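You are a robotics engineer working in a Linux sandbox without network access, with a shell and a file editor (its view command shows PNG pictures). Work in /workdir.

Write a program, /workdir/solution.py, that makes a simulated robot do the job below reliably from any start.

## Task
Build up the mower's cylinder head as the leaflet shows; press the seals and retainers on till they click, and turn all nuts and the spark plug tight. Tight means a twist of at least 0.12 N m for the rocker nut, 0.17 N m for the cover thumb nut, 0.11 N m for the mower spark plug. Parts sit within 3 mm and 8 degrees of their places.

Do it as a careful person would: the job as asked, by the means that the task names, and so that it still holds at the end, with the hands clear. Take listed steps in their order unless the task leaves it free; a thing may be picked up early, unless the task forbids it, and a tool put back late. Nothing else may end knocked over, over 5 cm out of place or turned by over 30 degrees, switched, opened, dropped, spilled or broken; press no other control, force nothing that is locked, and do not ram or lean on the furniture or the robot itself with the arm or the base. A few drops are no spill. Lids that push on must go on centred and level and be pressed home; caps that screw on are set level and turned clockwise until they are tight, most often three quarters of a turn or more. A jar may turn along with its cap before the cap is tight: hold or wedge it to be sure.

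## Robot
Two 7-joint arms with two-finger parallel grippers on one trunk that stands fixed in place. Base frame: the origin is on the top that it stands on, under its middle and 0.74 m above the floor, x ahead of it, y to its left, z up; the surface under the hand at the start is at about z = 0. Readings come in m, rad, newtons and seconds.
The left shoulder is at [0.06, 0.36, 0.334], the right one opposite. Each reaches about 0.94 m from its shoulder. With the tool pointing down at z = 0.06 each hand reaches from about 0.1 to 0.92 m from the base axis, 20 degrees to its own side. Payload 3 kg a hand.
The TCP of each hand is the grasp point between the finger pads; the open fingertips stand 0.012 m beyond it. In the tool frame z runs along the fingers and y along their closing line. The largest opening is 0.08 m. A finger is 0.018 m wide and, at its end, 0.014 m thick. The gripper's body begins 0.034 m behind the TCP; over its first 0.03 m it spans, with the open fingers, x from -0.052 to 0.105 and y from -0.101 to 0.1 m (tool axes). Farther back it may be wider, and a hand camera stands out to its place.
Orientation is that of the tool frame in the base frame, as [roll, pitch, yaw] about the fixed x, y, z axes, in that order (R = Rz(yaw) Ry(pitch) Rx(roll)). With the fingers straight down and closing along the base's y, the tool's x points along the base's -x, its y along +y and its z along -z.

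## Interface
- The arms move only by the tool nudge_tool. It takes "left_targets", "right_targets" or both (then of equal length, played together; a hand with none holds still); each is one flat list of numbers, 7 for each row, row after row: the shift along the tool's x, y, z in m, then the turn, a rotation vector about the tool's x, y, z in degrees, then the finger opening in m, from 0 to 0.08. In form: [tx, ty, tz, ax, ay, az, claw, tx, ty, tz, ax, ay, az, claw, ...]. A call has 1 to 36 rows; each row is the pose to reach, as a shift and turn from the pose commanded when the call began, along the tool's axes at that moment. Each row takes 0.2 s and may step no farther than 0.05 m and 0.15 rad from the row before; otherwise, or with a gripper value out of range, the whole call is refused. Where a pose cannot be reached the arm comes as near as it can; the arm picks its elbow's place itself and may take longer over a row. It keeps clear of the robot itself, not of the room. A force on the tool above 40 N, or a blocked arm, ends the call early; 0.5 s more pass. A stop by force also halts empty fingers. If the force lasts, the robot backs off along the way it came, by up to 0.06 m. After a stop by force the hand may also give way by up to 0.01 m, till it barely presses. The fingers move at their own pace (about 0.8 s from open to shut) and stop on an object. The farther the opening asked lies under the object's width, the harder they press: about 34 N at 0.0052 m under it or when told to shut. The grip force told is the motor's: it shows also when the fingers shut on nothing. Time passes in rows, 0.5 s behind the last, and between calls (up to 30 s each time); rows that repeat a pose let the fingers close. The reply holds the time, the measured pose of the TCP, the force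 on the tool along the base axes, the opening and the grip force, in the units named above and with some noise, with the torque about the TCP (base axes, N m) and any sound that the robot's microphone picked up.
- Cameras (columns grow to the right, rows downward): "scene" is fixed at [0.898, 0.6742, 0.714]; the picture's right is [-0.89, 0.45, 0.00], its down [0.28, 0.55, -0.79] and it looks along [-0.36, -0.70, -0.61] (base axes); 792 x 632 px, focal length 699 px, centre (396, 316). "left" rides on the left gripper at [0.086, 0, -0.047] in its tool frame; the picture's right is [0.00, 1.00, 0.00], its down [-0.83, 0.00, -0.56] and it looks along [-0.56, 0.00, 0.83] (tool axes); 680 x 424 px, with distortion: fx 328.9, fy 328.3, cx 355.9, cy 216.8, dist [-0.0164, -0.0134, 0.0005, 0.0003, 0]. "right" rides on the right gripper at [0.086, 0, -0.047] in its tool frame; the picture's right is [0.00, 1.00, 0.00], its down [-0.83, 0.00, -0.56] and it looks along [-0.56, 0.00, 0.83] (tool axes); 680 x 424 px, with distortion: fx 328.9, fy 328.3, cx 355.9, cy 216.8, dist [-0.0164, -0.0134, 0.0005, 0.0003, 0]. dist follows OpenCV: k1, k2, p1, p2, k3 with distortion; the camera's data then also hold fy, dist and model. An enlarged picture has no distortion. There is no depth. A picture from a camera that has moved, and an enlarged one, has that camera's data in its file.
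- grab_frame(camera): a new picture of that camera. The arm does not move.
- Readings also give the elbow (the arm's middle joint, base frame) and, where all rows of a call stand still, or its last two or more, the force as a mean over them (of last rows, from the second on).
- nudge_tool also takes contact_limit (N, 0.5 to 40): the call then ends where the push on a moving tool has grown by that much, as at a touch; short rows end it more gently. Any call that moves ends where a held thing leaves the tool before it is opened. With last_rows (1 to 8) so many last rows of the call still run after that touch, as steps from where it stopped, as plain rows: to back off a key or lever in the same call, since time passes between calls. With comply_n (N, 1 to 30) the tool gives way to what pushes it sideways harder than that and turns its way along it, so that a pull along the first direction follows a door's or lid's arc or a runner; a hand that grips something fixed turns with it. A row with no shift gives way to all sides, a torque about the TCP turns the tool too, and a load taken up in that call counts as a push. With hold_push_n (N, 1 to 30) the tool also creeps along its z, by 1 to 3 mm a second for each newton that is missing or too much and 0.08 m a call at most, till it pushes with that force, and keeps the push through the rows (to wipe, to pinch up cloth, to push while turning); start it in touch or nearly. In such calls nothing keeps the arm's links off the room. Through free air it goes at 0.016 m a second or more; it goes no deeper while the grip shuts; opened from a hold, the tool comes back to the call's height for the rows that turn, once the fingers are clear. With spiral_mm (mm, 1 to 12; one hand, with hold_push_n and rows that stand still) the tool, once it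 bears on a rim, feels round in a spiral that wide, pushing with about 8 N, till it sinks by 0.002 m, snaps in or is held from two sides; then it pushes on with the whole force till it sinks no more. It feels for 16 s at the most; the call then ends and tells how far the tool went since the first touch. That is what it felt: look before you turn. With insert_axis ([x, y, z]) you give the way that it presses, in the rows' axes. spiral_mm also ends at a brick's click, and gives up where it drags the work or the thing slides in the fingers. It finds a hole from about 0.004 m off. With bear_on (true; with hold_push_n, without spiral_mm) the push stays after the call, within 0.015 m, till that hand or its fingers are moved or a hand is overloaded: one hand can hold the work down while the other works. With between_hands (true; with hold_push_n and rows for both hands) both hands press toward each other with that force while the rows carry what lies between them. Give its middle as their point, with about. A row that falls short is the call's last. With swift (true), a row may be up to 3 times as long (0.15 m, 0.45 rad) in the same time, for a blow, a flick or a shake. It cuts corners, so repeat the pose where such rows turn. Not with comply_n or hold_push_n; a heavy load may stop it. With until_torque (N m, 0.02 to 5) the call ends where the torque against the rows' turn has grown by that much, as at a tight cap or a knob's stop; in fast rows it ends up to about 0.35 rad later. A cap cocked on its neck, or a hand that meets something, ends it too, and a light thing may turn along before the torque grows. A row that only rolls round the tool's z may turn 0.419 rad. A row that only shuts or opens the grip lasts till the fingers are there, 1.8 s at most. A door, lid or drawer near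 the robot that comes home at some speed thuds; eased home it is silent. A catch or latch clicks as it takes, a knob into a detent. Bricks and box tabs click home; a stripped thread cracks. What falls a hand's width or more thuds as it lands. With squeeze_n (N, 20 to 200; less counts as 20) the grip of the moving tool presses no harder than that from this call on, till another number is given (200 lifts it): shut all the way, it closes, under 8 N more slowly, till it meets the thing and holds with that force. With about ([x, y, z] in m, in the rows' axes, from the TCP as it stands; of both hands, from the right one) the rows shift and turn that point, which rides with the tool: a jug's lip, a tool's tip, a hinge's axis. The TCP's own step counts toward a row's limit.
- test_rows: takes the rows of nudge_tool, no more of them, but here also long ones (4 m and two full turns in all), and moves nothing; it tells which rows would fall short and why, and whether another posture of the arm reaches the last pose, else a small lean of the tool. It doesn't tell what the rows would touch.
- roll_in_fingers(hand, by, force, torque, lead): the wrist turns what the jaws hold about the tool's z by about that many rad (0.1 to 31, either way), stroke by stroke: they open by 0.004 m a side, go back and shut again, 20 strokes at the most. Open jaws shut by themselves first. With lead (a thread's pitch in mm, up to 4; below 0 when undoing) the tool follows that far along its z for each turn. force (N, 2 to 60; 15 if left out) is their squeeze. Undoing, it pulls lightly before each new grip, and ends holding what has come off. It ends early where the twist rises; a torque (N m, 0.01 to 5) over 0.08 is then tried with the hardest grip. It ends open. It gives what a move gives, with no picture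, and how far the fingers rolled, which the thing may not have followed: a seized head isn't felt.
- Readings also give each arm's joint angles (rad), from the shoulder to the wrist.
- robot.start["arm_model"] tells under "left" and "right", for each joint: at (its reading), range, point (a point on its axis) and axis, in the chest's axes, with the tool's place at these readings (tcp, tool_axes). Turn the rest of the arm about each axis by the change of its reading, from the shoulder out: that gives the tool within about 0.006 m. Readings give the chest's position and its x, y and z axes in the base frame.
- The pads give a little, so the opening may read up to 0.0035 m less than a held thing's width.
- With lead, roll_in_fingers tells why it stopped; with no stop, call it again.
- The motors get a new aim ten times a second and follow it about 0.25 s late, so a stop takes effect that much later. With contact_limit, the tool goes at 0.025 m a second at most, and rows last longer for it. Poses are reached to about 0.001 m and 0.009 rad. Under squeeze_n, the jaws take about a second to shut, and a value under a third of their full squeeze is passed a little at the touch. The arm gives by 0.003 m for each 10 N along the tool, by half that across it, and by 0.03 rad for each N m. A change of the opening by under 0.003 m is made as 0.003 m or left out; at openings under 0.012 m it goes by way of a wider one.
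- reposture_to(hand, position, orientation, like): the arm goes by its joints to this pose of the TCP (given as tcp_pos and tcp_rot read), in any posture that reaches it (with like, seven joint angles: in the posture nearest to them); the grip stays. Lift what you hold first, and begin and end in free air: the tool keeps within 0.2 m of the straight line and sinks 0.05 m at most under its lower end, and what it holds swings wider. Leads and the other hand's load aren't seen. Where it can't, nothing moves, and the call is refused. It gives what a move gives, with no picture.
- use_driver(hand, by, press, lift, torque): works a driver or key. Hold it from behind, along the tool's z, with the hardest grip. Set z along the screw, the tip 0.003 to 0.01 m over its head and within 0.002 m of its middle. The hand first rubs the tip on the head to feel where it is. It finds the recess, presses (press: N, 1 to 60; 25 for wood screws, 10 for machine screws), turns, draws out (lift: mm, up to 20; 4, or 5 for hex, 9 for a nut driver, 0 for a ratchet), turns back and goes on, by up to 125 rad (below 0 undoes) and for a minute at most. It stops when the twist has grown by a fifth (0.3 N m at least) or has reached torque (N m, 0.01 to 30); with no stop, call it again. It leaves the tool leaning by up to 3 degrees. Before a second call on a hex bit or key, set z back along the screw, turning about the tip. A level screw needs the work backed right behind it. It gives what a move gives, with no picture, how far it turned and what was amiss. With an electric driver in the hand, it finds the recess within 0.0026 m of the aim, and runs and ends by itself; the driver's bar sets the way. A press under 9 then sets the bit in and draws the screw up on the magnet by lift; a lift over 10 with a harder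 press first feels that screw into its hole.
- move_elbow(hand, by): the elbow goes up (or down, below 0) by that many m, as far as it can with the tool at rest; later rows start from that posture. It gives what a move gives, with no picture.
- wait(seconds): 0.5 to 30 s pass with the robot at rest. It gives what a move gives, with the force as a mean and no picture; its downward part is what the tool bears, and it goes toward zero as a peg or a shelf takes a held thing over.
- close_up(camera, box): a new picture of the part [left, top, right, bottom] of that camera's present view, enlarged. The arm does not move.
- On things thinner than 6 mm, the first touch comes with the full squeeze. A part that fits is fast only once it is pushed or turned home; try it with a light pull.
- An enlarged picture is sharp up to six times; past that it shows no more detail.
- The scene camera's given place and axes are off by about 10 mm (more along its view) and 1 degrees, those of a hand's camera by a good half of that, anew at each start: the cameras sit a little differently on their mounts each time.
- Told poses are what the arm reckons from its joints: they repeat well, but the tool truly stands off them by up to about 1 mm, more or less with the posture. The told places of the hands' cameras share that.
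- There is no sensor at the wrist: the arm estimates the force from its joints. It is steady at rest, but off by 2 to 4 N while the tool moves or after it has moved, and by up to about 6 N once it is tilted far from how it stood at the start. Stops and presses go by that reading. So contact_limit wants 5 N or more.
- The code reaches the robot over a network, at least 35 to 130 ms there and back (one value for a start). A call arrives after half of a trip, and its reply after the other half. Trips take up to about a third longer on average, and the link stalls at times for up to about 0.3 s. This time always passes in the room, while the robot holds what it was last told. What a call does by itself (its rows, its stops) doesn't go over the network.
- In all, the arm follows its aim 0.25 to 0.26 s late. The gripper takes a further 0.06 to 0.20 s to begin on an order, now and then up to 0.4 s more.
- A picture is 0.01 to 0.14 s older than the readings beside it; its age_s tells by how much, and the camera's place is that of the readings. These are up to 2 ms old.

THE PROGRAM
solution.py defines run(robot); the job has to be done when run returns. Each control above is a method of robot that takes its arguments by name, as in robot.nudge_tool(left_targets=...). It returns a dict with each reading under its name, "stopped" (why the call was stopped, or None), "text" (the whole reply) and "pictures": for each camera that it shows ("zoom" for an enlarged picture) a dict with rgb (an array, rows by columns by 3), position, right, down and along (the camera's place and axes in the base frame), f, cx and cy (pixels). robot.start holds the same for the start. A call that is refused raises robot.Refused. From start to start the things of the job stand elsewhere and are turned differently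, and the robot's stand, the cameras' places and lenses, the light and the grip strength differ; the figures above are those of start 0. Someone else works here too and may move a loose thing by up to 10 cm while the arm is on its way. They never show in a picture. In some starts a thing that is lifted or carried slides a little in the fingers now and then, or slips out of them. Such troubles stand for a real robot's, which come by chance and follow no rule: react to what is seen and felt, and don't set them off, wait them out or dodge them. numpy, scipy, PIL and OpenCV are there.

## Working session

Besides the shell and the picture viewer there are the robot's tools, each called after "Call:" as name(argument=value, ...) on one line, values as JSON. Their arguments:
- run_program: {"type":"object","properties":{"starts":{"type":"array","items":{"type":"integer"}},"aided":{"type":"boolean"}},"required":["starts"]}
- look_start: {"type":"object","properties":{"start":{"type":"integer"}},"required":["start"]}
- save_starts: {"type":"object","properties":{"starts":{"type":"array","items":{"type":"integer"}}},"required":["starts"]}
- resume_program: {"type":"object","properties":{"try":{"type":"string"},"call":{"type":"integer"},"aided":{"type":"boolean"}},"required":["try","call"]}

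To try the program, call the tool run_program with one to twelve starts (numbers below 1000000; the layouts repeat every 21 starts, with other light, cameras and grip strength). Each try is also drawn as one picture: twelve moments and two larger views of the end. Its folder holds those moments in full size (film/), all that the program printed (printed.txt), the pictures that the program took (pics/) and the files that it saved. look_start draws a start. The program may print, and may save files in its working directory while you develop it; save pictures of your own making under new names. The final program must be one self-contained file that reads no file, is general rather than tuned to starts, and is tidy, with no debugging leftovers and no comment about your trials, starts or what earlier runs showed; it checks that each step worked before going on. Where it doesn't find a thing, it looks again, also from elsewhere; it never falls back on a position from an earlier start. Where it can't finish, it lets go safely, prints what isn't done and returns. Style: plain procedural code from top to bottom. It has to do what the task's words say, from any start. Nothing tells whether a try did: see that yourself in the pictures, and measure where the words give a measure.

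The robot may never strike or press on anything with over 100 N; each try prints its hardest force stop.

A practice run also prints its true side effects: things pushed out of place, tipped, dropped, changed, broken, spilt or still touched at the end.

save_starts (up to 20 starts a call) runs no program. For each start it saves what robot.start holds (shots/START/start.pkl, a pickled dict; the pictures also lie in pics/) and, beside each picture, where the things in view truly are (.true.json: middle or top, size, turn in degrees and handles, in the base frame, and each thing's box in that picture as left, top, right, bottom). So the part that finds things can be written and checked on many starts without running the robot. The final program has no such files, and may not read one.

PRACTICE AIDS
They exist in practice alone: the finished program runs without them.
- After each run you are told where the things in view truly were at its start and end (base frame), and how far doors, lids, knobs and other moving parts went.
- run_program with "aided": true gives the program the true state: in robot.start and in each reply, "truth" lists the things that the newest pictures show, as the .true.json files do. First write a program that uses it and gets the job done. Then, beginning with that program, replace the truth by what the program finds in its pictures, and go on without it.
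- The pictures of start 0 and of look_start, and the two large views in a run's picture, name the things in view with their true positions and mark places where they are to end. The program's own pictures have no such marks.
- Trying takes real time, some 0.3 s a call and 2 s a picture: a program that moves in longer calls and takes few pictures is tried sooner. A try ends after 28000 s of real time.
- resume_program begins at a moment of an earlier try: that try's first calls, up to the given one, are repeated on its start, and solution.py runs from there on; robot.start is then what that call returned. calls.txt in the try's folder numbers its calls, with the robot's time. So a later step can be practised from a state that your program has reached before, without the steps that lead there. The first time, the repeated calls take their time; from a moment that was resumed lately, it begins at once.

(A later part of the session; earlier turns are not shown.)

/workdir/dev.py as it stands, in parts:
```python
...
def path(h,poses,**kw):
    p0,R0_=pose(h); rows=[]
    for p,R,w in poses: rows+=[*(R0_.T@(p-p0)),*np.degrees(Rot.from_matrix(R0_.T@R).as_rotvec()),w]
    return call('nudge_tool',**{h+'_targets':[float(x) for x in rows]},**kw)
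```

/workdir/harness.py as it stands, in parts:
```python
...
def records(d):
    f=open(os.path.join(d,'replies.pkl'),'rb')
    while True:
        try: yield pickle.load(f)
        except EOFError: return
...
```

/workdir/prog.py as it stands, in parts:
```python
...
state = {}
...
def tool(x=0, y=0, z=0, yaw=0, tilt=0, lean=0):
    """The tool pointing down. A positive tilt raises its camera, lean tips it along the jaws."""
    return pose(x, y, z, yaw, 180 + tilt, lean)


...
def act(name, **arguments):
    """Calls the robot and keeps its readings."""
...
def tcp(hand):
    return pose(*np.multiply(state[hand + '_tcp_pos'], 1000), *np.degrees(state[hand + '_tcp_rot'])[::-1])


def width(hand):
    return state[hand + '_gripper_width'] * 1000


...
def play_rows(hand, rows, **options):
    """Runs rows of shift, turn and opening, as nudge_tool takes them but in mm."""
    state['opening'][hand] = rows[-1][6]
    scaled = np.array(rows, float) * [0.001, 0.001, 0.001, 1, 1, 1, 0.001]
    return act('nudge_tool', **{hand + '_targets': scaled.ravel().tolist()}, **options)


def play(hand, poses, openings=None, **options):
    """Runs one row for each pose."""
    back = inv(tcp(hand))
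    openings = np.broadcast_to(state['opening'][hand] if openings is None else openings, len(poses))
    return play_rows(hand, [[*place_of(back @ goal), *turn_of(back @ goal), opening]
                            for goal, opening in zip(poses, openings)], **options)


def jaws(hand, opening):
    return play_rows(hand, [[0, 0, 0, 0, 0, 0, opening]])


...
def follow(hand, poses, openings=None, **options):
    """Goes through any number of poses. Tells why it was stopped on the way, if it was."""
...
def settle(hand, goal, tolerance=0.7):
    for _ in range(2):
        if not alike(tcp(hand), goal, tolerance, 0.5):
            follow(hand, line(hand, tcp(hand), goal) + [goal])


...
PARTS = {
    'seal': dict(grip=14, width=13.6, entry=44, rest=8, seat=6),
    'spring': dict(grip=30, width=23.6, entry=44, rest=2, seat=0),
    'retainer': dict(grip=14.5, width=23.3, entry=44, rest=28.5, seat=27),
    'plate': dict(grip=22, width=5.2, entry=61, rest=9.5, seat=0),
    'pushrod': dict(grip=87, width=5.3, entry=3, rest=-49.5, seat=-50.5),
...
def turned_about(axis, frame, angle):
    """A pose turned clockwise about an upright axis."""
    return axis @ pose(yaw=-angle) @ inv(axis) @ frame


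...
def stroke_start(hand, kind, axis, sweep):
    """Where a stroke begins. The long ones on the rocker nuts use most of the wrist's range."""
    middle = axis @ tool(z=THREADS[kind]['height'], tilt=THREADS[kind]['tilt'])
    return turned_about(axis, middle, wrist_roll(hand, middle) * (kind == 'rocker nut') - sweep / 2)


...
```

View /workdir/runs/040_start69/film.png

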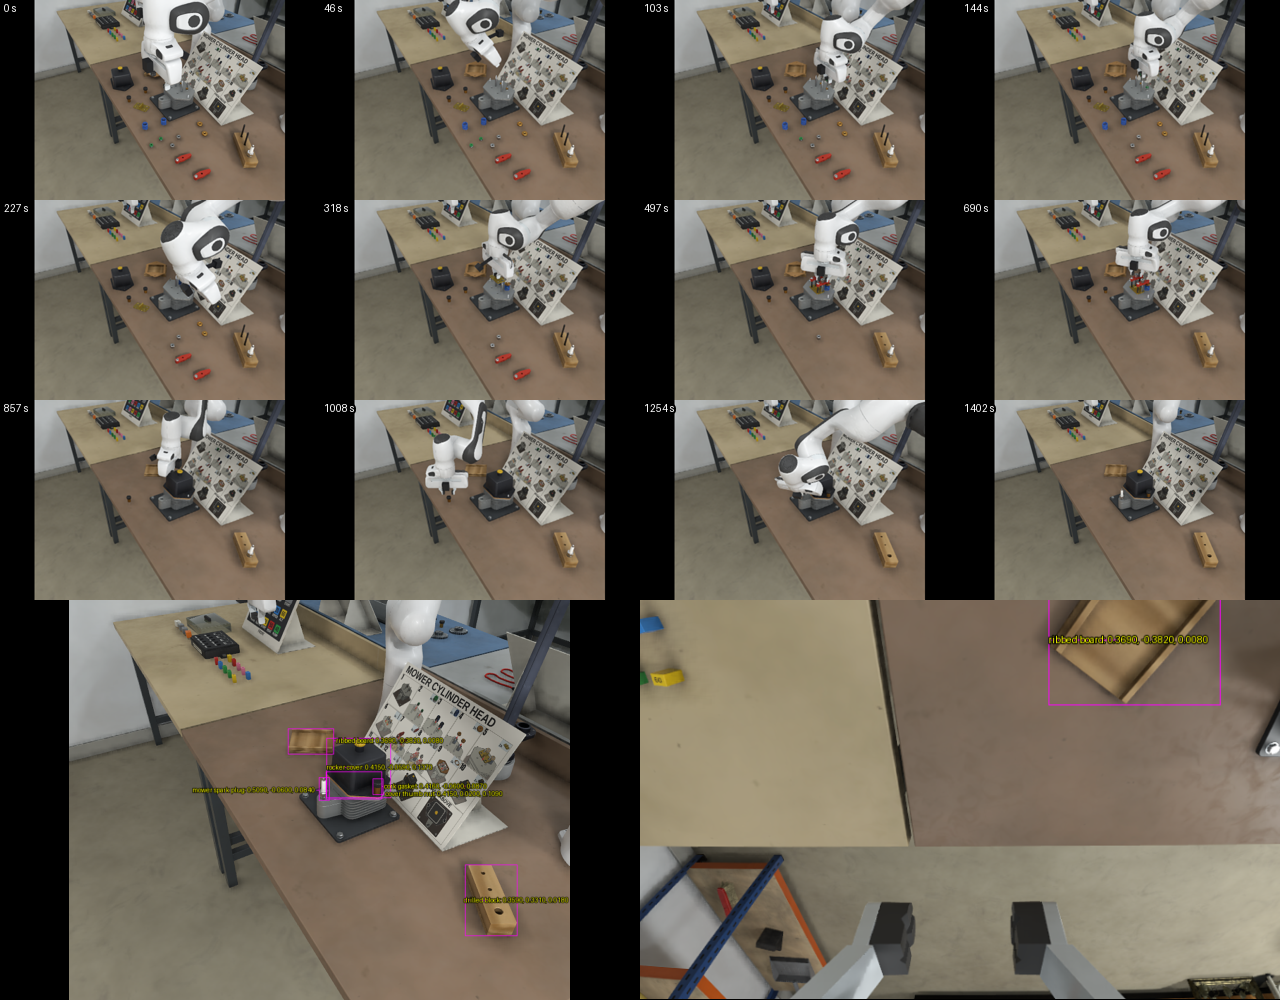

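```bash
cd /workdir; sed -n 1640,1966p solution.py
```

```text
THREADS = {
    'rocker nut': dict(height=72.5, tilt=0, sweep=270, turns=8.2, twist=0.12),
    'thumb nut': dict(height=46, tilt=0, sweep=70, turns=7.4, twist=0.17),
    'plug': dict(height=18, tilt=PLUG_TILT, sweep=84, turns=6.3, twist=0.11),
}


def seat_for(axis, kind, height):
    """The load's pose on its place at a height, turned so that the tool has the yaw meant for it."""
    grip_yaw = yaw_of(inv(state['load']['held']))
    if kind in LARGE:
        grip_yaw = 90 if grip_yaw > 0 else -90
    return axis @ pose(z=height, yaw=0 if kind in ('plate', 'rocker') else -grip_yaw)


def set_on(hand, kind, axis):
    """Carries the load to its place and lowers it as far as the hand gets it."""
    part = PARTS[kind]
    for _ in range(3):
        hover = seat_for(axis, kind, part['entry'] + 3)
        above = raised(hover, 10) @ inv(state['load']['held'])
        travel(hand, above, height=carrying_height(kind))
        if wound_up(hand):
            park(hand)
            travel(hand, above, height=carrying_height(kind) + 20)
        state['offered'] = True
        look_in_hand()
        settle(hand, hover @ inv(state['load']['held']), 0.5)
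        check_grip(hand, kind)
        if kind == 'gasket' or lower(seat_for(axis, kind, part['rest'])) or state['clicked']:
            return
        move(hand, raised(hover, 10) @ inv(state['load']['held']), step=10)
    raise Trouble('the %s does not go down onto its place' % kind)


def press(hand, kind, axis, height):
    """Pushes a seal or a retainer from a height down its stem with the fingertips until it clicks."""
    top = max(piece['top'] for piece in SHAPES[kind]) + TIP
    over = axis @ tool(z=height + top + 8)
    for _ in range(2):
        if state['clicked']:
            return
        move(hand, over)
        jaws(hand, PRESSED[kind])
        settle(hand, over)
        feel(hand, axis @ tool(z=PARTS[kind]['seat'] + top - 2))
        for _ in range(30):
            stopped = play_rows(hand, [[0, 0, 1.6, 0, 0, 0, PRESSED[kind]]] * 2)['stopped']
            left = (inv(axis) @ tcp(hand))[2, 3] - top - PARTS[kind]['seat']
            firm = stopped or state[hand + '_ft_force'][2] > 34
            if state['clicked'] or firm or left < -5:
                break
        move(hand, raised(over, 12), step=10)
    if not state['clicked'] and not (firm and abs(left) < 2):
        raise Trouble('the %s did not click' % kind)


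def turned_about(axis, frame, angle):
    """A pose turned clockwise about an upright axis."""
    return axis @ pose(yaw=-angle) @ inv(axis) @ frame


def start_thread(hand, kind, axis):
    """Turns a nut or the plug in the hand until a light pull shows that its thread has taken."""
    for _ in range(3):
        start = tcp(hand)
        follow(hand, [turned_about(axis, start, angle) for angle in range(7, 36, 7)])
        turned = tcp(hand)
        follow(hand, [raised(turned, 4)] * 3)
        rise = tcp(hand)[2, 3] - turned[2, 3]
        check_grip(hand, kind)
        if rise < 2.2:
            play_rows(hand, [[*(-4 * tcp(hand)[2, :3]), 0, 0, 0, 0]])
            return
        settle(hand, raised(start, 5))
        if not lower(seat_for(axis, kind, PARTS[kind]['rest'])):
            break
    raise Trouble('the thread of the %s does not take' % kind)


def stroke_start(hand, kind, axis, sweep):
    """Where a stroke begins. The long ones on the rocker nuts use most of the wrist's range."""
    middle = axis @ tool(z=THREADS[kind]['height'], tilt=THREADS[kind]['tilt'])
    return turned_about(axis, middle, wrist_roll(hand, middle) * (kind == 'rocker nut') - sweep / 2)


def turning_rows(tilt, sweep, step, opening):
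    """Rows that turn a tilted tool clockwise about the vertical."""
    down = np.array([-np.sin(np.radians(tilt)), 0, np.cos(np.radians(tilt))])
    return [[0, 0, 0, *(down * angle), opening] for angle in np.linspace(0, sweep, int(np.ceil(sweep / step)) + 1)]


def open_round(hand, kind):
    """Makes sure that the jaws stand open round a part; a stop by force may have halted them."""
    for _ in range(3):
        if state['opening'][hand] == 0 or width(hand) < PARTS[kind]['width'] + 4:
            jaws(hand, PARTS[kind]['width'] + 8)


def run_down(hand, kind, axis, turns):
    """Grips, turns, lets go and turns back, for so many turns. On a tight part the full grip slips."""
    tilt, sweep = THREADS[kind]['tilt'], THREADS[kind]['sweep']
    step, opening = 8.4 if tilt else 24, PARTS[kind]['width'] + 8
    stroke = turning_rows(tilt, sweep, step, 0) + turning_rows(tilt, sweep, step, opening)[::-1]
    start, left, stops = stroke_start(hand, kind, axis, sweep), int(np.ceil(turns * 360 / sweep)), 0
    while left > 0 and stops < 6:
        settle(hand, start, 1.2)
        if not alike(tcp(hand), start, 3.5, 5):
            park(hand)
            raise Trouble('the %s hand does not get into place to turn the %s' % (hand, kind))
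        count = min(36 // len(stroke), left) if left > 8 else 1
        if play_rows(hand, stroke * count)['stopped']:
            stops += 1
        else:
            left -= count
        open_round(hand, kind)


def resists(hand, kind, axis):
    """Whether a slow stroke on a nut meets the twist that is wanted."""
    settle(hand, stroke_start(hand, kind, axis, 60), 1.2)
    jaws(hand, 0)
    stroke, twist = turning_rows(0, 60, 10, 0)[1:], THREADS[kind]['twist']
    tight = gripping(hand, kind) and 'torque' in str(play_rows(hand, stroke, until_torque=twist)['stopped'])
    open_round(hand, kind)
    return tight


def flats_resist(hand, axis):
    """Turns the plug by its hexagon. Once it is tight, its corners pry the jaws apart."""
    start = axis @ tool(z=-8, yaw=30, tilt=40)
    jaws(hand, 36)
    settle(hand, raised(start, max(0, tcp(hand)[2, 3] - start[2, 3])), 1.2)
    feel(hand, start, 8)
    settle(hand, start, 1.2)
    play_rows(hand, [[0] * 7] * 2, squeeze_n=26)
    widths = [width(hand)]
    while len(widths) < 11 and widths[-1] < min(widths) + 1.3:
        play(hand, [turned_about(axis, start, 7 * len(widths))])
        widths.append(width(hand))
    play_rows(hand, [[0, 0, 0, 0, 0, 0, 36]], squeeze_n=200)
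    if not 19 < min(widths) < 24:
        raise Trouble('the hexagon of the plug is not between the fingers')
    return widths[-1] >= min(widths) + 1.3


def screw(hand, kind, axis):
    """Turns a nut or the plug, which the hand has set on its thread, until it is tight."""
    start_thread(hand, kind, axis)
    release(8)
    run_down(hand, kind, axis, THREADS[kind]['turns'])
    if kind == 'plug':
        if not any(flats_resist(hand, axis) for _ in range(8)):
            raise Trouble('the plug does not come tight')
        return
    for _ in range(2):
        if not any(resists(hand, kind, axis) for _ in range(8)):
            raise Trouble('the %s does not come tight' % kind)
        run_down(hand, kind, axis, 0.5)


def painted(shot, kind, frame):
    """How much of a part's upper rim has its colour in a picture. Steel and black parts always pass."""
    if kind not in LOOKS or LOOKS[kind][0] == 'neutral':
        return 1.0
    face = SHAPES[kind][0]
    pixels = project(shot, apply(frame, at_height(face['points'] - 2 * face['normals'], face['top'])))
    return cv2.remap(coloured(shot, LOOKS[kind][0]), pixels[None].astype(np.float32), None, cv2.INTER_LINEAR).mean()


def in_place(frame, seat):
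    error = inv(seat) @ frame
    return norm(error[:2, 3]) < 2.5 and abs(error[2, 3]) < 3.6 and angle_between(frame, seat) < 5


def locate(hand, kind, seat):
    """Looks for a part on or over its seat, from other sides too if need be. Gives its pose or None."""
    part, others = PARTS[kind], fixtures(hand)
    lifts = [0] if kind in LARGE else np.arange(0, part['entry'] - part['seat'] + 5, 7)
    spread = (0.7, 0.7, 3, 2, 2, 8 if kind == 'plug' else 3 * (kind in TURNED))
    target = place_of(seat) * [1, 1, 0] + [0, 0, DECK + 30]
    best, least = None, 0.5
    for turn in (0, 55, -55):
        if turn or norm(place_of(tcp(hand)) - target) > 150:
            try:
                travel(hand, aim(hand, target, 270 if kind in LARGE else 220, turn, 15), 40, 250)
            except Trouble:
                continue
        else:
            move(hand, raised(tcp(hand), 55))
        shot = picture(hand, np.vstack([around(kind, seat, 12), around(kind, raised(seat, lifts[-1]), 0)]))
        for lift in lifts:
            frame, match = max((fit([shot], kind, raised(seat, lift) @ pose(yaw=yaw), spread, 4, others=others)
                                for yaw in ((0, 15, 30, 45) if kind == 'plug' else (0,))), key=lambda entry: entry[1])
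            colour = painted(shot, kind, frame)
            if match > (0.78 if kind in LARGE else 0.5) and colour > 0.15 and in_place(frame, seat):
                return frame
            if match > least and colour > 0.15:
                best, least = frame, match
    if kind in LARGE:
        thing = examine(hand, kind, place_of(seat), [seat])
        centred = thing and distance(thing, dict(pose=seat)) < 6 and angle_between(thing['pose'], seat) < 9
        return thing['pose'] if centred else None
    return best


def wipe_home(frame, seat):
    """Slides the high end of a gasket that hangs on a stud with the fingertips, till its hole takes the stud."""
    end = max(apply(frame, [(0, 80 * s, 4) for s in BOTH]), key=lambda point: point[2])
    hand = 'left' if end[1] > seat[1, 3] else 'right'
    miss = (apply(seat, [0, 80 * SIDE[hand], 0]) - end)[:2]
    goal = tool(*(0.72 * end + 0.28 * place_of(frame)), -90 * SIDE[hand], -12) @ pose(z=-TIP)
    use(hand)
    travel(hand, raised(goal, 15), 0, carrying_height('gasket'))
    feel(hand, raised(goal, -4))
    touch = tcp(hand)
    swirl = [pose(*(miss + angle / 4 * np.array([np.cos(angle), np.sin(angle)]))) for angle in np.arange(0, 12, 0.5)]
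    for shifts in np.split(np.array(swirl), 4):
        if tcp(hand)[2, 3] > touch[2, 3] - 5:
            play(hand, shifts @ touch, hold_push_n=6)
    move(hand, raised(tcp(hand), 100))


def free_hand(hand):
    """Puts down what a hand still holds, or else opens it, and lifts it clear."""
    load = state['load']
    if load and load['hand'] == hand:
        try:
            load['width'] = max(width(hand), 5)
            check_grip(hand, load['kind'])
            put_down(hand)
        except SETBACKS:
            if width(hand) > 3:
                feel(hand, raised(tcp(hand), -tcp(hand)[2, 3]))
            lose(load['kind'], tcp(hand) @ load['held'])
        state['load'] = None
    if tcp(hand)[2, 3] < 230 or state['opening'][hand] == 0:
        jaws(hand, min(80, width(hand) + 10))
        move(hand, raised(tcp(hand), max(0, 230 - tcp(hand)[2, 3])))


def bring(hand, kind, axis, found):
    """Gets a part onto its place and makes it fast. found is its pose if it is on the head already."""
    if found is not None and kind in PRESSED:
        travel(hand, axis @ tool(z=90), height=carrying_height(kind))
        press(hand, kind, axis, (inv(axis) @ found)[2, 3] + 2)
        return
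    if found is not None and kind == 'gasket':
        wipe_home(found, state['head'][hand])
        return
    if found is not None and kind in THREADS:
        goal = axis @ tool(z=max((inv(axis) @ found)[2, 3] + PARTS[kind]['grip'], THREADS[kind]['height']),
                           tilt=THREADS[kind]['tilt'])
        travel(hand, raised(goal, 40), PARTS[kind]['width'] + 8, carrying_height(kind))
        close_on(hand, dict(kind=kind, pose=raised(axis, (inv(axis) @ found)[2, 3])), goal)
        lower(seat_for(axis, kind, PARTS[kind]['rest']))
    elif found is not None:
        thing = dict(kind=kind, pose=found)
        plan = plan_grip(hand, thing)
        if not plan:
            raise Trouble('the %s sits askew and cannot be taken again' % kind)
        take(hand, thing, *plan)
        set_on(hand, kind, axis)
    else:
        fetch(hand, kind)
        set_on(hand, kind, axis)
    if kind in THREADS:
        screw(hand, kind, axis)
        return
    release(13 if kind in LARGE else 8.5)
    if kind in PRESSED:
        press(hand, kind, axis, PARTS[kind]['rest'])


def fit_part(kind, hand, u, v, yaw):
    """One step of the leaflet, tried again as long as there is hope."""
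    axis = state['head'][hand] @ pose(u, v, 0, yaw)
    seat = state['head'][hand] @ pose(u, v, PARTS[kind]['seat'])
    state.update(clicked=False, offered=False)
    found, fast, searches = None, False, 0
    for attempt in range(10):
        if attempt == 2:
            state['fallen'].add(kind)
        try:
            bring(hand, kind, axis, found)
            fast = True
        except SETBACKS as trouble:
            print('Setback in fitting the %s: %s.' % (kind, trouble))
            searches += isinstance(trouble, Missing)
            if searches == 3:
                raise
            fast = state['clicked'] or kind not in PRESSED and kind not in THREADS
            for either in HANDS:
                free_hand(either)
        if state['offered'] or state['lost'] and norm((state['lost'][1] - place_of(seat))[:2]) < 70:
            use(hand)
            found = locate(hand, kind, seat)
            state['offered'] = found is not None
            if found is not None:
                state['lost'] = None
            elif not state['lost']:
                lose(kind, seat)
            if found is not None and fast and in_place(found, seat):
                state['fitted'].append((kind, inv(state['head'][hand]) @ seat))
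                return
    raise Trouble('the %s could not be fitted' % kind)


def run(robot):
    """Does the steps of the leaflet one by one, and leaves both hands empty and clear."""
    begin(robot)
    try:
        state['wanted'] = {step[0] for step in STEPS}
        survey()
        for index, step in enumerate(STEPS):
            state['wanted'] = {later[0] for later in STEPS[index:]}
            fit_part(*step)
    except SETBACKS as trouble:
        print('Stopped: %s.' % trouble)
    for hand in HANDS:
        try:
            free_hand(hand)
            park(hand)
        except SETBACKS as trouble:
            print('The %s hand is not parked: %s.' % (hand, trouble))
    missing = [step[0] for step in STEPS[len(state['fitted']):]]
    print('Not done: %s.' % ', '.join(missing) if missing else 'The cylinder head is built up.')
```

```bash
cd /workdir; cat > twist.py <<'EOF'
import harness,sys,numpy as np,collections
for d in sys.argv[1:]:
    clicks=0; other=collections.Counter(); tq=[]; last=[]; n=0
    for nm,kw,r in harness.records(d):
        if nm=='start' or 'refused' in r or 'clock' not in r: continue
        n+=1
        for k,v in r.items():
            if 'sound' in k or 'heard' in k or 'micro' in k:
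                if v: other[str(v)[:50]]+=1
        h='right' if 'right_targets' in kw else 'left'
        if 'until_torque' in kw and r.get('stopped'):
            tq.append((kw['until_torque'],round(abs(r[h+'_moment'][2]),2)))
        last.append((n,h,r[h+'_moment'],r[h+'_gripper_width'],kw.get('squeeze_n'),r[h+'_ft_force']))
    i=max(k for k,e in enumerate(last) if e[4]==200 and e[3]>0.03)
    j=max(k for k,e in enumerate(last[:i]) if e[4]==26)
    print(d,dict(other)); print('   nuts',tq); print('   plug',[(round(e[2][2],2),round(e[3]*1000,1)) for e in last[j:i]])
EOF
python3 twist.py runs/039_start*
```

```text
runs/039_start1020 {'snap': 4}
   nuts [(0.12, 0.08), (0.12, 0.01), (0.12, 0.15), (0.12, 0.27), (0.17, 0.08), (0.17, 0.03), (0.17, 0.23), (0.17, 0.2)]
   plug [(0.38, 22.1), (0.4, 21.2), (0.55, 20.3), (0.62, 20.3), (0.78, 20.7), (0.9, 21.6)]
runs/039_start1021 {'snap': 4, 'thud': 3}
   nuts [(0.12, 0.04), (0.12, 0.25), (0.12, 0.05), (0.12, 0.01), (0.17, 0.03), (0.17, 0.09), (0.17, 0.05), (0.17, 0.05)]
   plug [(-0.19, 22.1), (-0.28, 21.2), (-0.28, 20.4), (-0.23, 20.4), (0.0, 21.1), (0.06, 22.1)]
runs/039_start1022 {'snap': 4}
   nuts [(0.12, 0.2), (0.12, 0.04), (0.12, 0.07), (0.12, 0.2), (0.17, 0.28), (0.17, 0.13), (0.17, 0.11), (0.17, 0.13)]
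   plug [(0.08, 21.6), (0.36, 22.4), (-0.01, 23.2)]
runs/039_start1023 {'snap': 4}
   nuts [(0.12, 0.18), (0.12, 0.22), (0.12, 0.05), (0.12, 0.08), (0.17, 0.27), (0.17, 0.04), (0.17, 0.07), (0.17, 0.09)]
   plug [(0.17, 22.9), (0.38, 22.7), (0.39, 22.9), (0.38, 23.0), (0.33, 22.9), (0.24, 22.1), (0.18, 21.2), (0.07, 20.3), (0.33, 21.1), (0.39, 22.0)]
runs/039_start1024 {'snap': 4}
   nuts [(0.12, 0.04), (0.12, 0.09), (0.12, 0.02), (0.12, 0.01), (0.17, 0.03), (0.17, 0.02), (0.17, 0.13), (0.17, 0.25)]
   plug [(-0.34, 23.0), (0.05, 23.0), (-0.13, 23.0), (-0.45, 22.6), (-0.28, 22.0), (-0.56, 21.0), (-0.19, 20.4), (-0.05, 21.3), (0.15, 22.3)]
runs/039_start1025 {'snap': 4}
   nuts [(0.12, 0.09), (0.12, 0.04), (0.12, 0.02), (0.12, 0.09), (0.17, 0.24), (0.17, 0.01), (0.17, 0.16), (0.17, 0.0)]
   plug [(-0.07, 21.4), (-0.19, 20.5), (0.42, 20.5), (0.28, 21.8)]
runs/039_start1026 {'snap': 4}
   nuts [(0.12, 0.09), (0.12, 0.04), (0.12, 0.06), (0.12, 0.0), (0.17, 0.07), (0.17, 0.04), (0.17, 0.1), (0.17, 0.03)]
   plug [(0.14, 22.2), (-0.02, 21.3), (-0.16, 20.5), (0.0, 20.5), (0.31, 21.0), (0.34, 22.0)]
runs/039_start1027 {'snap': 4, 'thud': 2}
   nuts [(0.12, 0.26), (0.12, 0.37), (0.12, 0.01), (0.12, 0.2), (0.17, 0.17), (0.17, 0.2), (0.17, 0.25), (0.17, 0.28)]
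   plug [(0.56, 22.7), (0.64, 23.1), (0.51, 23.1), (0.38, 22.7), (0.26, 21.7), (0.06, 20.6), (0.56, 20.3), (0.54, 21.3), (0.56, 22.0)]
runs/039_start1028 {'snap': 4}
   nuts [(0.12, 0.0), (0.12, 0.0), (0.12, 0.11), (0.12, 0.04), (0.17, 0.25), (0.17, 0.05), (0.17, 0.11), (0.17, 0.12)]
   plug [(0.41, 21.6), (0.23, 22.5), (0.32, 23.1)]
runs/039_start1029 {'snap': 4}
   nuts [(0.12, 0.06), (0.12, 0.06), (0.12, 0.14), (0.12, 0.12), (0.17, 0.06), (0.17, 0.02), (0.17, 0.13), (0.17, 0.1)]
   plug [(-0.16, 23.2), (0.1, 23.2), (-0.09, 22.9), (-0.09, 22.3), (-0.3, 21.5), (-0.25, 20.6), (0.04, 20.4), (0.18, 21.2), (0.3, 22.1)]
runs/039_start1030 {'snap': 4}
   nuts [(0.12, 0.13), (0.12, 0.02), (0.12, 0.03), (0.12, 0.03), (0.17, 0.06), (0.17, 0.06), (0.17, 0.0), (0.17, 0.04)]
   plug [(-0.04, 23.0), (0.24, 23.0), (0.1, 23.0), (0.04, 22.8), (-0.15, 21.9), (-0.16, 20.9), (0.35, 20.2), (0.41, 21.4), (0.33, 22.3)]
runs/039_start57 {'snap': 4}
   nuts [(0.12, 0.07), (0.12, 0.1), (0.12, 0.13), (0.12, 0.08), (0.17, 0.18), (0.17, 0.18), (0.17, 0.02), (0.17, 0.25)]
   plug [(-0.39, 22.7), (-0.09, 22.7), (-0.21, 22.9), (-0.15, 23.2), (-0.37, 22.8), (-0.39, 22.2), (-0.58, 21.4), (-0.5, 20.3), (-0.07, 20.9), (-0.09, 21.8)]
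```

```bash
cd /workdir; cmp solution.py final.py && cmp solution.py runs/040_start76/solution.py && echo same; grep -n "#" solution.py | cut -c1-150; sed -n 1,14p solution.py; grep -n "print(" solution.py
```

```text
same
16:TIP = 12  # the fingertips stand this far beyond the TCP
17:DECK = 85  # height of the head's deck over the table
19:# What the program knows. Besides the latest readings of both arms it holds:
20:#   head, mount    the head's pose and the camera's place on the hand, as measured for each arm
21:#   things, fixed  what lies loose on the table, and what stays there; each with its kind and pose
22:#   fitted         the parts that are done
23:#   sockets, homes the rack's sockets that are filled, and the one that each kind was last taken from
24:#   load           the part in a hand
25:#   lost, fallen   a part to look for, and the kinds of which one may have toppled
26:#   offered        whether the part of this step may be on the head
27:#   clicked        whether a click was heard in this step
39:SETBACKS = (Trouble, ValueError, LookupError, cv2.error)  # the latter come of pictures that make no sense
42:# ---------------------------------------------------------------- poses and shapes
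221:WRIST = skin([slab(AXIS, 52, -55, 135)], 12)  # along the sixth joint's axis
260:# ---------------------------------------------------------------- moving the arms
444:# ---------------------------------------------------------------- pictures and outlines
675:# ---------------------------------------------------------------- finding things
677:# How things look from above: colour, the height of their foot over the table, the turns to try.
692:DEPTHS = (0, 15, -15, 30, -30)  # how far along its view a hand's camera may sit off its told place
693:SOCKETS = [('pushrod', -49.5, 8), ('pushrod', -8.7, 8), ('plug', 44.3, 26)]  # along the rack, and foot height
971:# ---------------------------------------------------------------- parts that have fallen
973:# rolls: the turns about its x axis at which a part may come to rest. hold: the height on it at which
974:# it is taken to stand it up again. tips: the lean from which it falls over. also: a second colour.
986:LARGE = ('gasket', 'cover')  # these look the same after half a turn
987:OTHER_END = {'spring': pose(z=30, roll=180), 'pushrod': pose(z=94, roll=180)}  # alike at both ends
988:TABLE = slab(box(-215, 275, -585, 585), 0.1, -1, 0, flat=True)  # measured from the head
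990:# Spots on the large parts, by the colour that they show.
1173:# ---------------------------------------------------------------- taking parts
1175:# grip: height of the TCP over the part's foot. width: what the jaws read on it. The others are heights
1176:# of the foot over the deck: where it can first touch, where the hand gets it, and where it belongs.
1190:TURNED = ('plate', 'rocker', 'gasket', 'cover')  # parts whose turn about the vertical matters
1191:PLUG_TILT = 35  # the hand leans away from the cover while it holds the plug
1192:# For the gasket: the tool's lean, the height of the fingertips over its foot, and a cost.
1219:        return [(tool(4, 0, height, yaw), 0) for yaw in yaws]  # off the middle, to pass the posts
1626:# ---------------------------------------------------------------- fitting parts
1628:# In the leaflet's order: the part, the hand, its place on the head, and the tool's yaw there.
1636:PRESSED = {'seal': 9, 'retainer': 12}  # the opening at which the fingertips bear on them
1638:# Height of the TCP over the deck, the tool's tilt, the turn of one stroke, the turns that run the
1639:# part down and draw it tight, and the twist wanted in N m.
"""Builds up the mower's cylinder head as the leaflet shows.

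Lengths are in mm and angles in degrees. A pose is a 4 x 4 matrix, in the base frame unless
named otherwise. Each thing is described once, as a stack of convex slabs; that gives its
outline for the cameras as well as the room that the gripper has to leave it.
"""
from itertools import product

import cv2
import numpy as np
from numpy.linalg import inv, norm
from scipy.spatial.transform import Rotation

HANDS = ('left', 'right')
1927:            print('Setback in fitting the %s: %s.' % (kind, trouble))
1958:        print('Stopped: %s.' % trouble)
1964:            print('The %s hand is not parked: %s.' % (hand, trouble))
1966:    print('Not done: %s.' % ', '.join(missing) if missing else 'The cylinder head is built up.')
```

```bash
cd /workdir; cp final.py final_040.py; python3 - <<'EOF'
import harness
for nm,kw,r in harness.records('runs/039_start57'):
    if nm=='start':
        t=r['truth']; print(type(t)); print(str(t)[:900]); break
EOF
sed -n 260,445p solution.py; sed -n 1626,1638p solution.py; cat stress.py | head -60
```

```text
<class 'list'>
[{'name': 'valve spring', 'centre': [0.518, 0.257, 0.015], 'size': [0.025, 0.024, 0.03], 'yaw': 110.0, 'tilt': 0, 'foot_top_z': [0.0, 0.03]}, {'name': 'pushrod', 'centre': [0.315, 0.389, 0.055], 'size': [0.006, 0.006, 0.094], 'yaw': 117.0, 'tilt': 2, 'foot_top_z': [0.008, 0.102]}, {'name': 'rocker arm', 'centre': [0.601, 0.416, 0.01], 'size': [0.022, 0.07, 0.019], 'yaw': 98.0, 'tilt': 0, 'foot_top_z': [0.0, 0.019]}, {'name': 'valve spring', 'centre': [0.548, 0.316, 0.015], 'size': [0.025, 0.024, 0.03], 'yaw': 87.0, 'tilt': 0, 'foot_top_z': [0.0, 0.03]}, {'name': 'pushrod', 'centre': [0.296, 0.426, 0.055], 'size': [0.006, 0.006, 0.094], 'yaw': 117.0, 'tilt': 2, 'foot_top_z': [0.008, 0.102]}, {'name': 'rocker arm', 'centre':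 [0.563, 0.542, 0.01], 'size': [0.022, 0.07, 0.019], 'yaw': 115.0, 'tilt': 0, 'foot_top_z': [0.0, 0.019]}, {'name': 'guide plate', 'centre': [0.61, 0.228, 0.01], 'size'
# ---------------------------------------------------------------- moving the arms

def act(name, **arguments):
    """Calls the robot and keeps its readings."""
    try:
        reply = getattr(state['robot'], name)(**arguments)
    except state['robot'].Refused as refusal:
        raise Trouble('%s was refused: %s' % (name, refusal))
    state.update({key: value for key, value in reply.items() if key.startswith(HANDS)})
    state['clicked'] |= 'snap' in str(reply.get('heard'))
    return reply


def tcp(hand):
    return pose(*np.multiply(state[hand + '_tcp_pos'], 1000), *np.degrees(state[hand + '_tcp_rot'])[::-1])


def width(hand):
    return state[hand + '_gripper_width'] * 1000


def shoulder(hand):
    return np.array([60, 360 * SIDE[hand], 334])


def bearing(hand, frame):
    x, y, _ = place_of(frame) - shoulder(hand)
    return np.degrees(np.arctan2(y, x))


def inward(hand, frame):
    """The direction across the tool, in its own axes, in which the arm leaves the wrist."""
    across = apply(inv(frame), shoulder(hand) + [0, 0, 100]) * [1, 1, 0]
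    return across / norm(across)


def wrist_roll(hand, frame):
    """About how far the last joint stands from the middle of its range."""
    x, y, _ = inward(hand, frame)
    return wrap(np.degrees(np.arctan2(y, x)) + 45 * SIDE[hand])


def sixth_joint(hand, frame):
    return apply(frame, 88 * inward(hand, frame) - [0, 0, 210])


def wrist_points(hand, frame):
    """The bulge at the forearm's end. With a tilted tool it may hang lower, as the elbow happens to lie."""
    x, y, _ = inward(hand, frame)
    points = apply(frame @ pose(88 * x, 88 * y, -210, np.degrees(np.arctan2(y, x)), 0, -90), WRIST)
    return points - [0, 0, min(15, angle_between(frame, tool()) / 2)]


def stretch(hand, frame):
    """How far the arm has to reach from its shoulder."""
    return norm(sixth_joint(hand, frame) - shoulder(hand))


def reachable(hand, frame):
    """Whether the wrist's range, the arm's length and the fold of its elbow allow a pose."""
    outward = (sixth_joint(hand, frame) - shoulder(hand))[:2]
    return (abs(wrist_roll(hand, frame)) < 140 and outward @ frame[:2, 2] < 0.7 * norm(outward)
            and stretch(hand, frame) < 697 and norm(outward) > 220)


def play_rows(hand, rows, **options):
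    """Runs rows of shift, turn and opening, as nudge_tool takes them but in mm."""
    state['opening'][hand] = rows[-1][6]
    scaled = np.array(rows, float) * [0.001, 0.001, 0.001, 1, 1, 1, 0.001]
    return act('nudge_tool', **{hand + '_targets': scaled.ravel().tolist()}, **options)


def play(hand, poses, openings=None, **options):
    """Runs one row for each pose."""
    back = inv(tcp(hand))
    openings = np.broadcast_to(state['opening'][hand] if openings is None else openings, len(poses))
    return play_rows(hand, [[*place_of(back @ goal), *turn_of(back @ goal), opening]
                            for goal, opening in zip(poses, openings)], **options)


def jaws(hand, opening):
    return play_rows(hand, [[0, 0, 0, 0, 0, 0, opening]])


def line(hand, start, goal, step=45):
    """Poses from start to goal, turning about the vertical the way round that the wrist allows."""
    spin = wrist_roll(hand, goal) - wrist_roll(hand, start) + wrap(bearing(hand, goal) - bearing(hand, start))
    spin += wrap(yaw_of(goal) - yaw_of(start) - spin)
    rest = turn_of(inv(pose(yaw=spin) @ start) @ goal)
    shift = place_of(goal) - place_of(start)
    count = int(max(1, np.ceil(norm(shift) / step), np.ceil((abs(spin) + norm(rest)) / 8)))
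    poses = []
    for share in np.arange(1, count + 1) / count:
        poses.append(pose(yaw=spin * share) @ start @ small([0, 0, 0, *(rest * share)]))
        poses[-1][:3, 3] = place_of(start) + shift * share
    return poses


def follow(hand, poses, openings=None, **options):
    """Goes through any number of poses. Tells why it was stopped on the way, if it was."""
    openings = np.broadcast_to(state['opening'][hand] if openings is None else openings, len(poses))
    while poses:
        back = inv(tcp(hand))
        count = next((i for i, p in enumerate(poses) if i == 36 or i and norm(turn_of(back @ p)) > 165), len(poses))
        stopped = play(hand, poses[:count], openings[:count], **options)['stopped']
        if stopped:
            return stopped
        poses, openings = poses[count:], openings[count:]
    return None


def move(hand, goal, step=45, **options):
    return follow(hand, line(hand, tcp(hand), goal, step), **options)


def feel(hand, goal, limit=6):
    """Moves slowly to a pose. Tells whether something was met on the way."""
    return move(hand, goal, max(5, norm(place_of(goal) - place_of(tcp(hand))) / 34), contact_limit=limit)


def settle(hand, goal, tolerance=0.7):
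    for _ in range(2):
        if not alike(tcp(hand), goal, tolerance, 0.5):
            follow(hand, line(hand, tcp(hand), goal) + [goal])


def travel(hand, goal, opening=None, height=230):
    """Goes up, across in front of the leaflet and down to a pose. The jaws move once they are up."""
    start = tcp(hand)
    way = [raised(start, max(0, height - start[2, 3])), raised(goal, max(0, height - goal[2, 3]))]
    if norm(place_of(goal)[:2] - place_of(start)[:2]) > 100 and min(way[0][2, 3], way[1][2, 3]) < 320:
        way[1:1] = [pose(x=410 - end[0, 3]) @ end for end in way if end[0, 3] < 400]
    legs = [line(hand, begin, end) if not np.allclose(begin, end) else []
            for begin, end in zip([start] + way, way + [goal])]
    poses = sum(legs, []) + [goal]
    before = state['opening'][hand]
    openings = [before if opening is None or index < len(legs[0]) else opening for index in range(len(poses))]
    stopped = follow(hand, poses, openings)
    if stopped:
        raise Trouble(stopped.split(';')[0])
    if not alike(tcp(hand), goal, 6, 4):
        raise Trouble('the %s arm did not get to its place' % hand)


def raise_elbow(hand):
    """Brings the elbow back up if it has swung out to the side."""
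    side = np.cross(sixth_joint(hand, tcp(hand)) - shoulder(hand), [0, 0, 1])
    if abs((np.multiply(state[hand + '_elbow'], 1000) - shoulder(hand)) @ side) > 70 * norm(side):
        act('move_elbow', hand=hand, by=0.2)


def wound_up(hand):
    """Whether the shoulder has turned nearly as far as it goes."""
    return abs(state[hand + '_joint angles'][0]) > 2.4


def park(hand):
    """Takes a hand up and out to its own side."""
    rest = tool(440, 560 * SIDE[hand], 340)
    if alike(tcp(hand), rest, 20, 10):
        return
    try:
        travel(hand, rest, height=260)
    except Trouble:
        if tcp(hand)[2, 3] < 250:
            raise
        act('reposture_to', hand=hand, position=(place_of(rest) / 1000).tolist(), orientation=[np.pi, 0, np.pi],
            like=state['robot'].start[hand + '_joint angles'])
    raise_elbow(hand)


def other_hand(hand):
    return 'right' if hand == 'left' else 'left'


def hand_at(spot):
    return 'left' if spot[1] > -50 else 'right'


def use(hand):
    """Gives one hand the room by parking the other."""
    park(other_hand(hand))


# ---------------------------------------------------------------- pictures and outlines

# ---------------------------------------------------------------- fitting parts

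# In the leaflet's order: the part, the hand, its place on the head, and the tool's yaw there.
STEPS = (
    [(kind, 'left', -30, 26 * s, 0) for kind in ('seal', 'spring', 'retainer') for s in BOTH]
    + [('plate', 'left', 12, 0, 0)]
    + [(kind, 'left', u, 26 * s, 0) for kind, u in (('pushrod', 24), ('rocker', 0), ('rocker nut', 0)) for s in BOTH]
    + [('gasket', 'right', 0, 0, 90), ('cover', 'right', 0, 0, 90), ('thumb nut', 'right', 0, -80, 90),
       ('thumb nut', 'left', 0, 80, -90), ('plug', 'left', 94, 0, 0)])

PRESSED = {'seal': 9, 'retainer': 12}  # the opening at which the fingertips bear on them

# Height of the TCP over the deck, the tool's tilt, the turn of one stroke, the turns that run the
"""Development only: spoils the pictures and the told camera places beyond what the starts bring."""
import os,re,numpy as np,cv2
class Spoiled:
    def __init__(s,robot):
        s._r=robot; s.Refused=robot.Refused; n=int(re.search(r'start(\d+)',os.getcwd()).group(1)); s._g=g=np.random.default_rng(n); s._p={}
        for h in('left','right'):
            rg,gb=g.choice([-0.07,0.07],2); b=g.choice([-0.22,0.18]); c=np.array([rg+gb,gb,0]); c+=b-c.mean()
            s._p[h]=dict(gain=np.exp(c).astype(np.float32),noise=g.choice([1,2.5]),blur=g.choice([0,0.7]),shift=np.array([*g.normal(0,4,2),g.choice([-14,14])])/1000)
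        s._on=n>=1000; print(s._p if s._on else 'unspoiled'); s.start=s._spoil(robot.start,None)
    def _spoil(s,r,cam):
        if not s._on or not r.get('pictures'): return r
        r=dict(r,pictures=dict(r['pictures']))
        for k,p in r['pictures'].items():
            q=s._p.get(cam if k=='zoom' else k)
            if q:
                im=p['rgb'].astype(np.float32)
                if q['blur']: im=cv2.GaussianBlur(im,(0,0),q['blur'])
                im=im*q['gain']+s._g.normal(0,q['noise'],im.shape)
                r['pictures'][k]=dict(p,rgb=np.clip(im.round(),0,255).astype(np.uint8),position=list(np.array(p['position'])+q['shift']@np.array([p['right'],p['down'],p['along']])))
        return r
    def __getattr__(s,name):
        return lambda **kw: s._spoil(getattr(s._r,name)(**kw),kw.get('camera')) if name in('grab_frame','close_up') else getattr(s._r,name)(**kw)
```

```bash
cd /workdir; cat > solution.py <<'EOF'
"""Development only: the final program, with a twist measurement after each threaded part."""
import sys
sys.path.insert(0, '/workdir')
import numpy as np
import final_040 as F

plain_screw = F.screw


def truth(hand, axis):
    reply = F.state['robot'].grab_frame(camera=hand)
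    near = [t for t in reply['truth'] if ('nut' in t['name'] or 'plug' in t['name'])
            and np.linalg.norm(np.multiply(t['centre'][:2], 1000) - axis[:2, 3]) < 8]
    return [(t['centre'], t['yaw'], t['tilt']) for t in near]


def sweep(hand, kind, axis, start, opening, **options):
    wide = 36 if kind == 'plug' else F.PARTS[kind]['width'] + 8
    F.jaws(hand, wide)
    F.settle(hand, F.turned_about(axis, start, -8), 1.2)
    F.follow(hand, [F.turned_about(axis, start, -4), start, start])
    F.play_rows(hand, [[0, 0, 0, 0, 0, 0, opening or 0]] * 2, **options)
    out = []
    for step in range(1, 11):
        F.play(hand, [F.turned_about(axis, start, 3 * step)])
        moments = [F.act('wait', seconds=0.5)[hand + '_moment'][2] for _ in range(2)]
        out.append((np.mean(moments), F.width(hand)))
    F.play_rows(hand, [[0, 0, 0, 0, 0, 0, wide]], squeeze_n=200)
    return np.array(out)


def screw(hand, kind, axis):
    plain_screw(hand, kind, axis)
    start = F.tcp(hand) if kind == 'plug' else F.stroke_start(hand, kind, axis, 60)
    if kind == 'plug':
        start = axis @ F.tool(z=-8, yaw=30, tilt=40)
    before = truth(hand, axis)
    wide = 36 if kind == 'plug' else F.PARTS[kind]['width'] + 8
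    options = dict(squeeze_n=26) if kind == 'plug' else {}
    free = sweep(hand, kind, axis, start, wide)
    for _ in range(2):
        held = sweep(hand, kind, axis, start, 0, **options)
        print(kind, 'free', free[:, 0].round(2).tolist())
        print(kind, 'held', held[:, 0].round(2).tolist(), 'width', held[:, 1].round(1).tolist())
        print(kind, 'difference', (held[:, 0] - free[:, 0]).round(2).tolist())
        print(kind, 'before', before, 'after', truth(hand, axis))


F.screw = screw
run = F.run
EOF
python3 -c "import solution"
```

```text
(no output)
```

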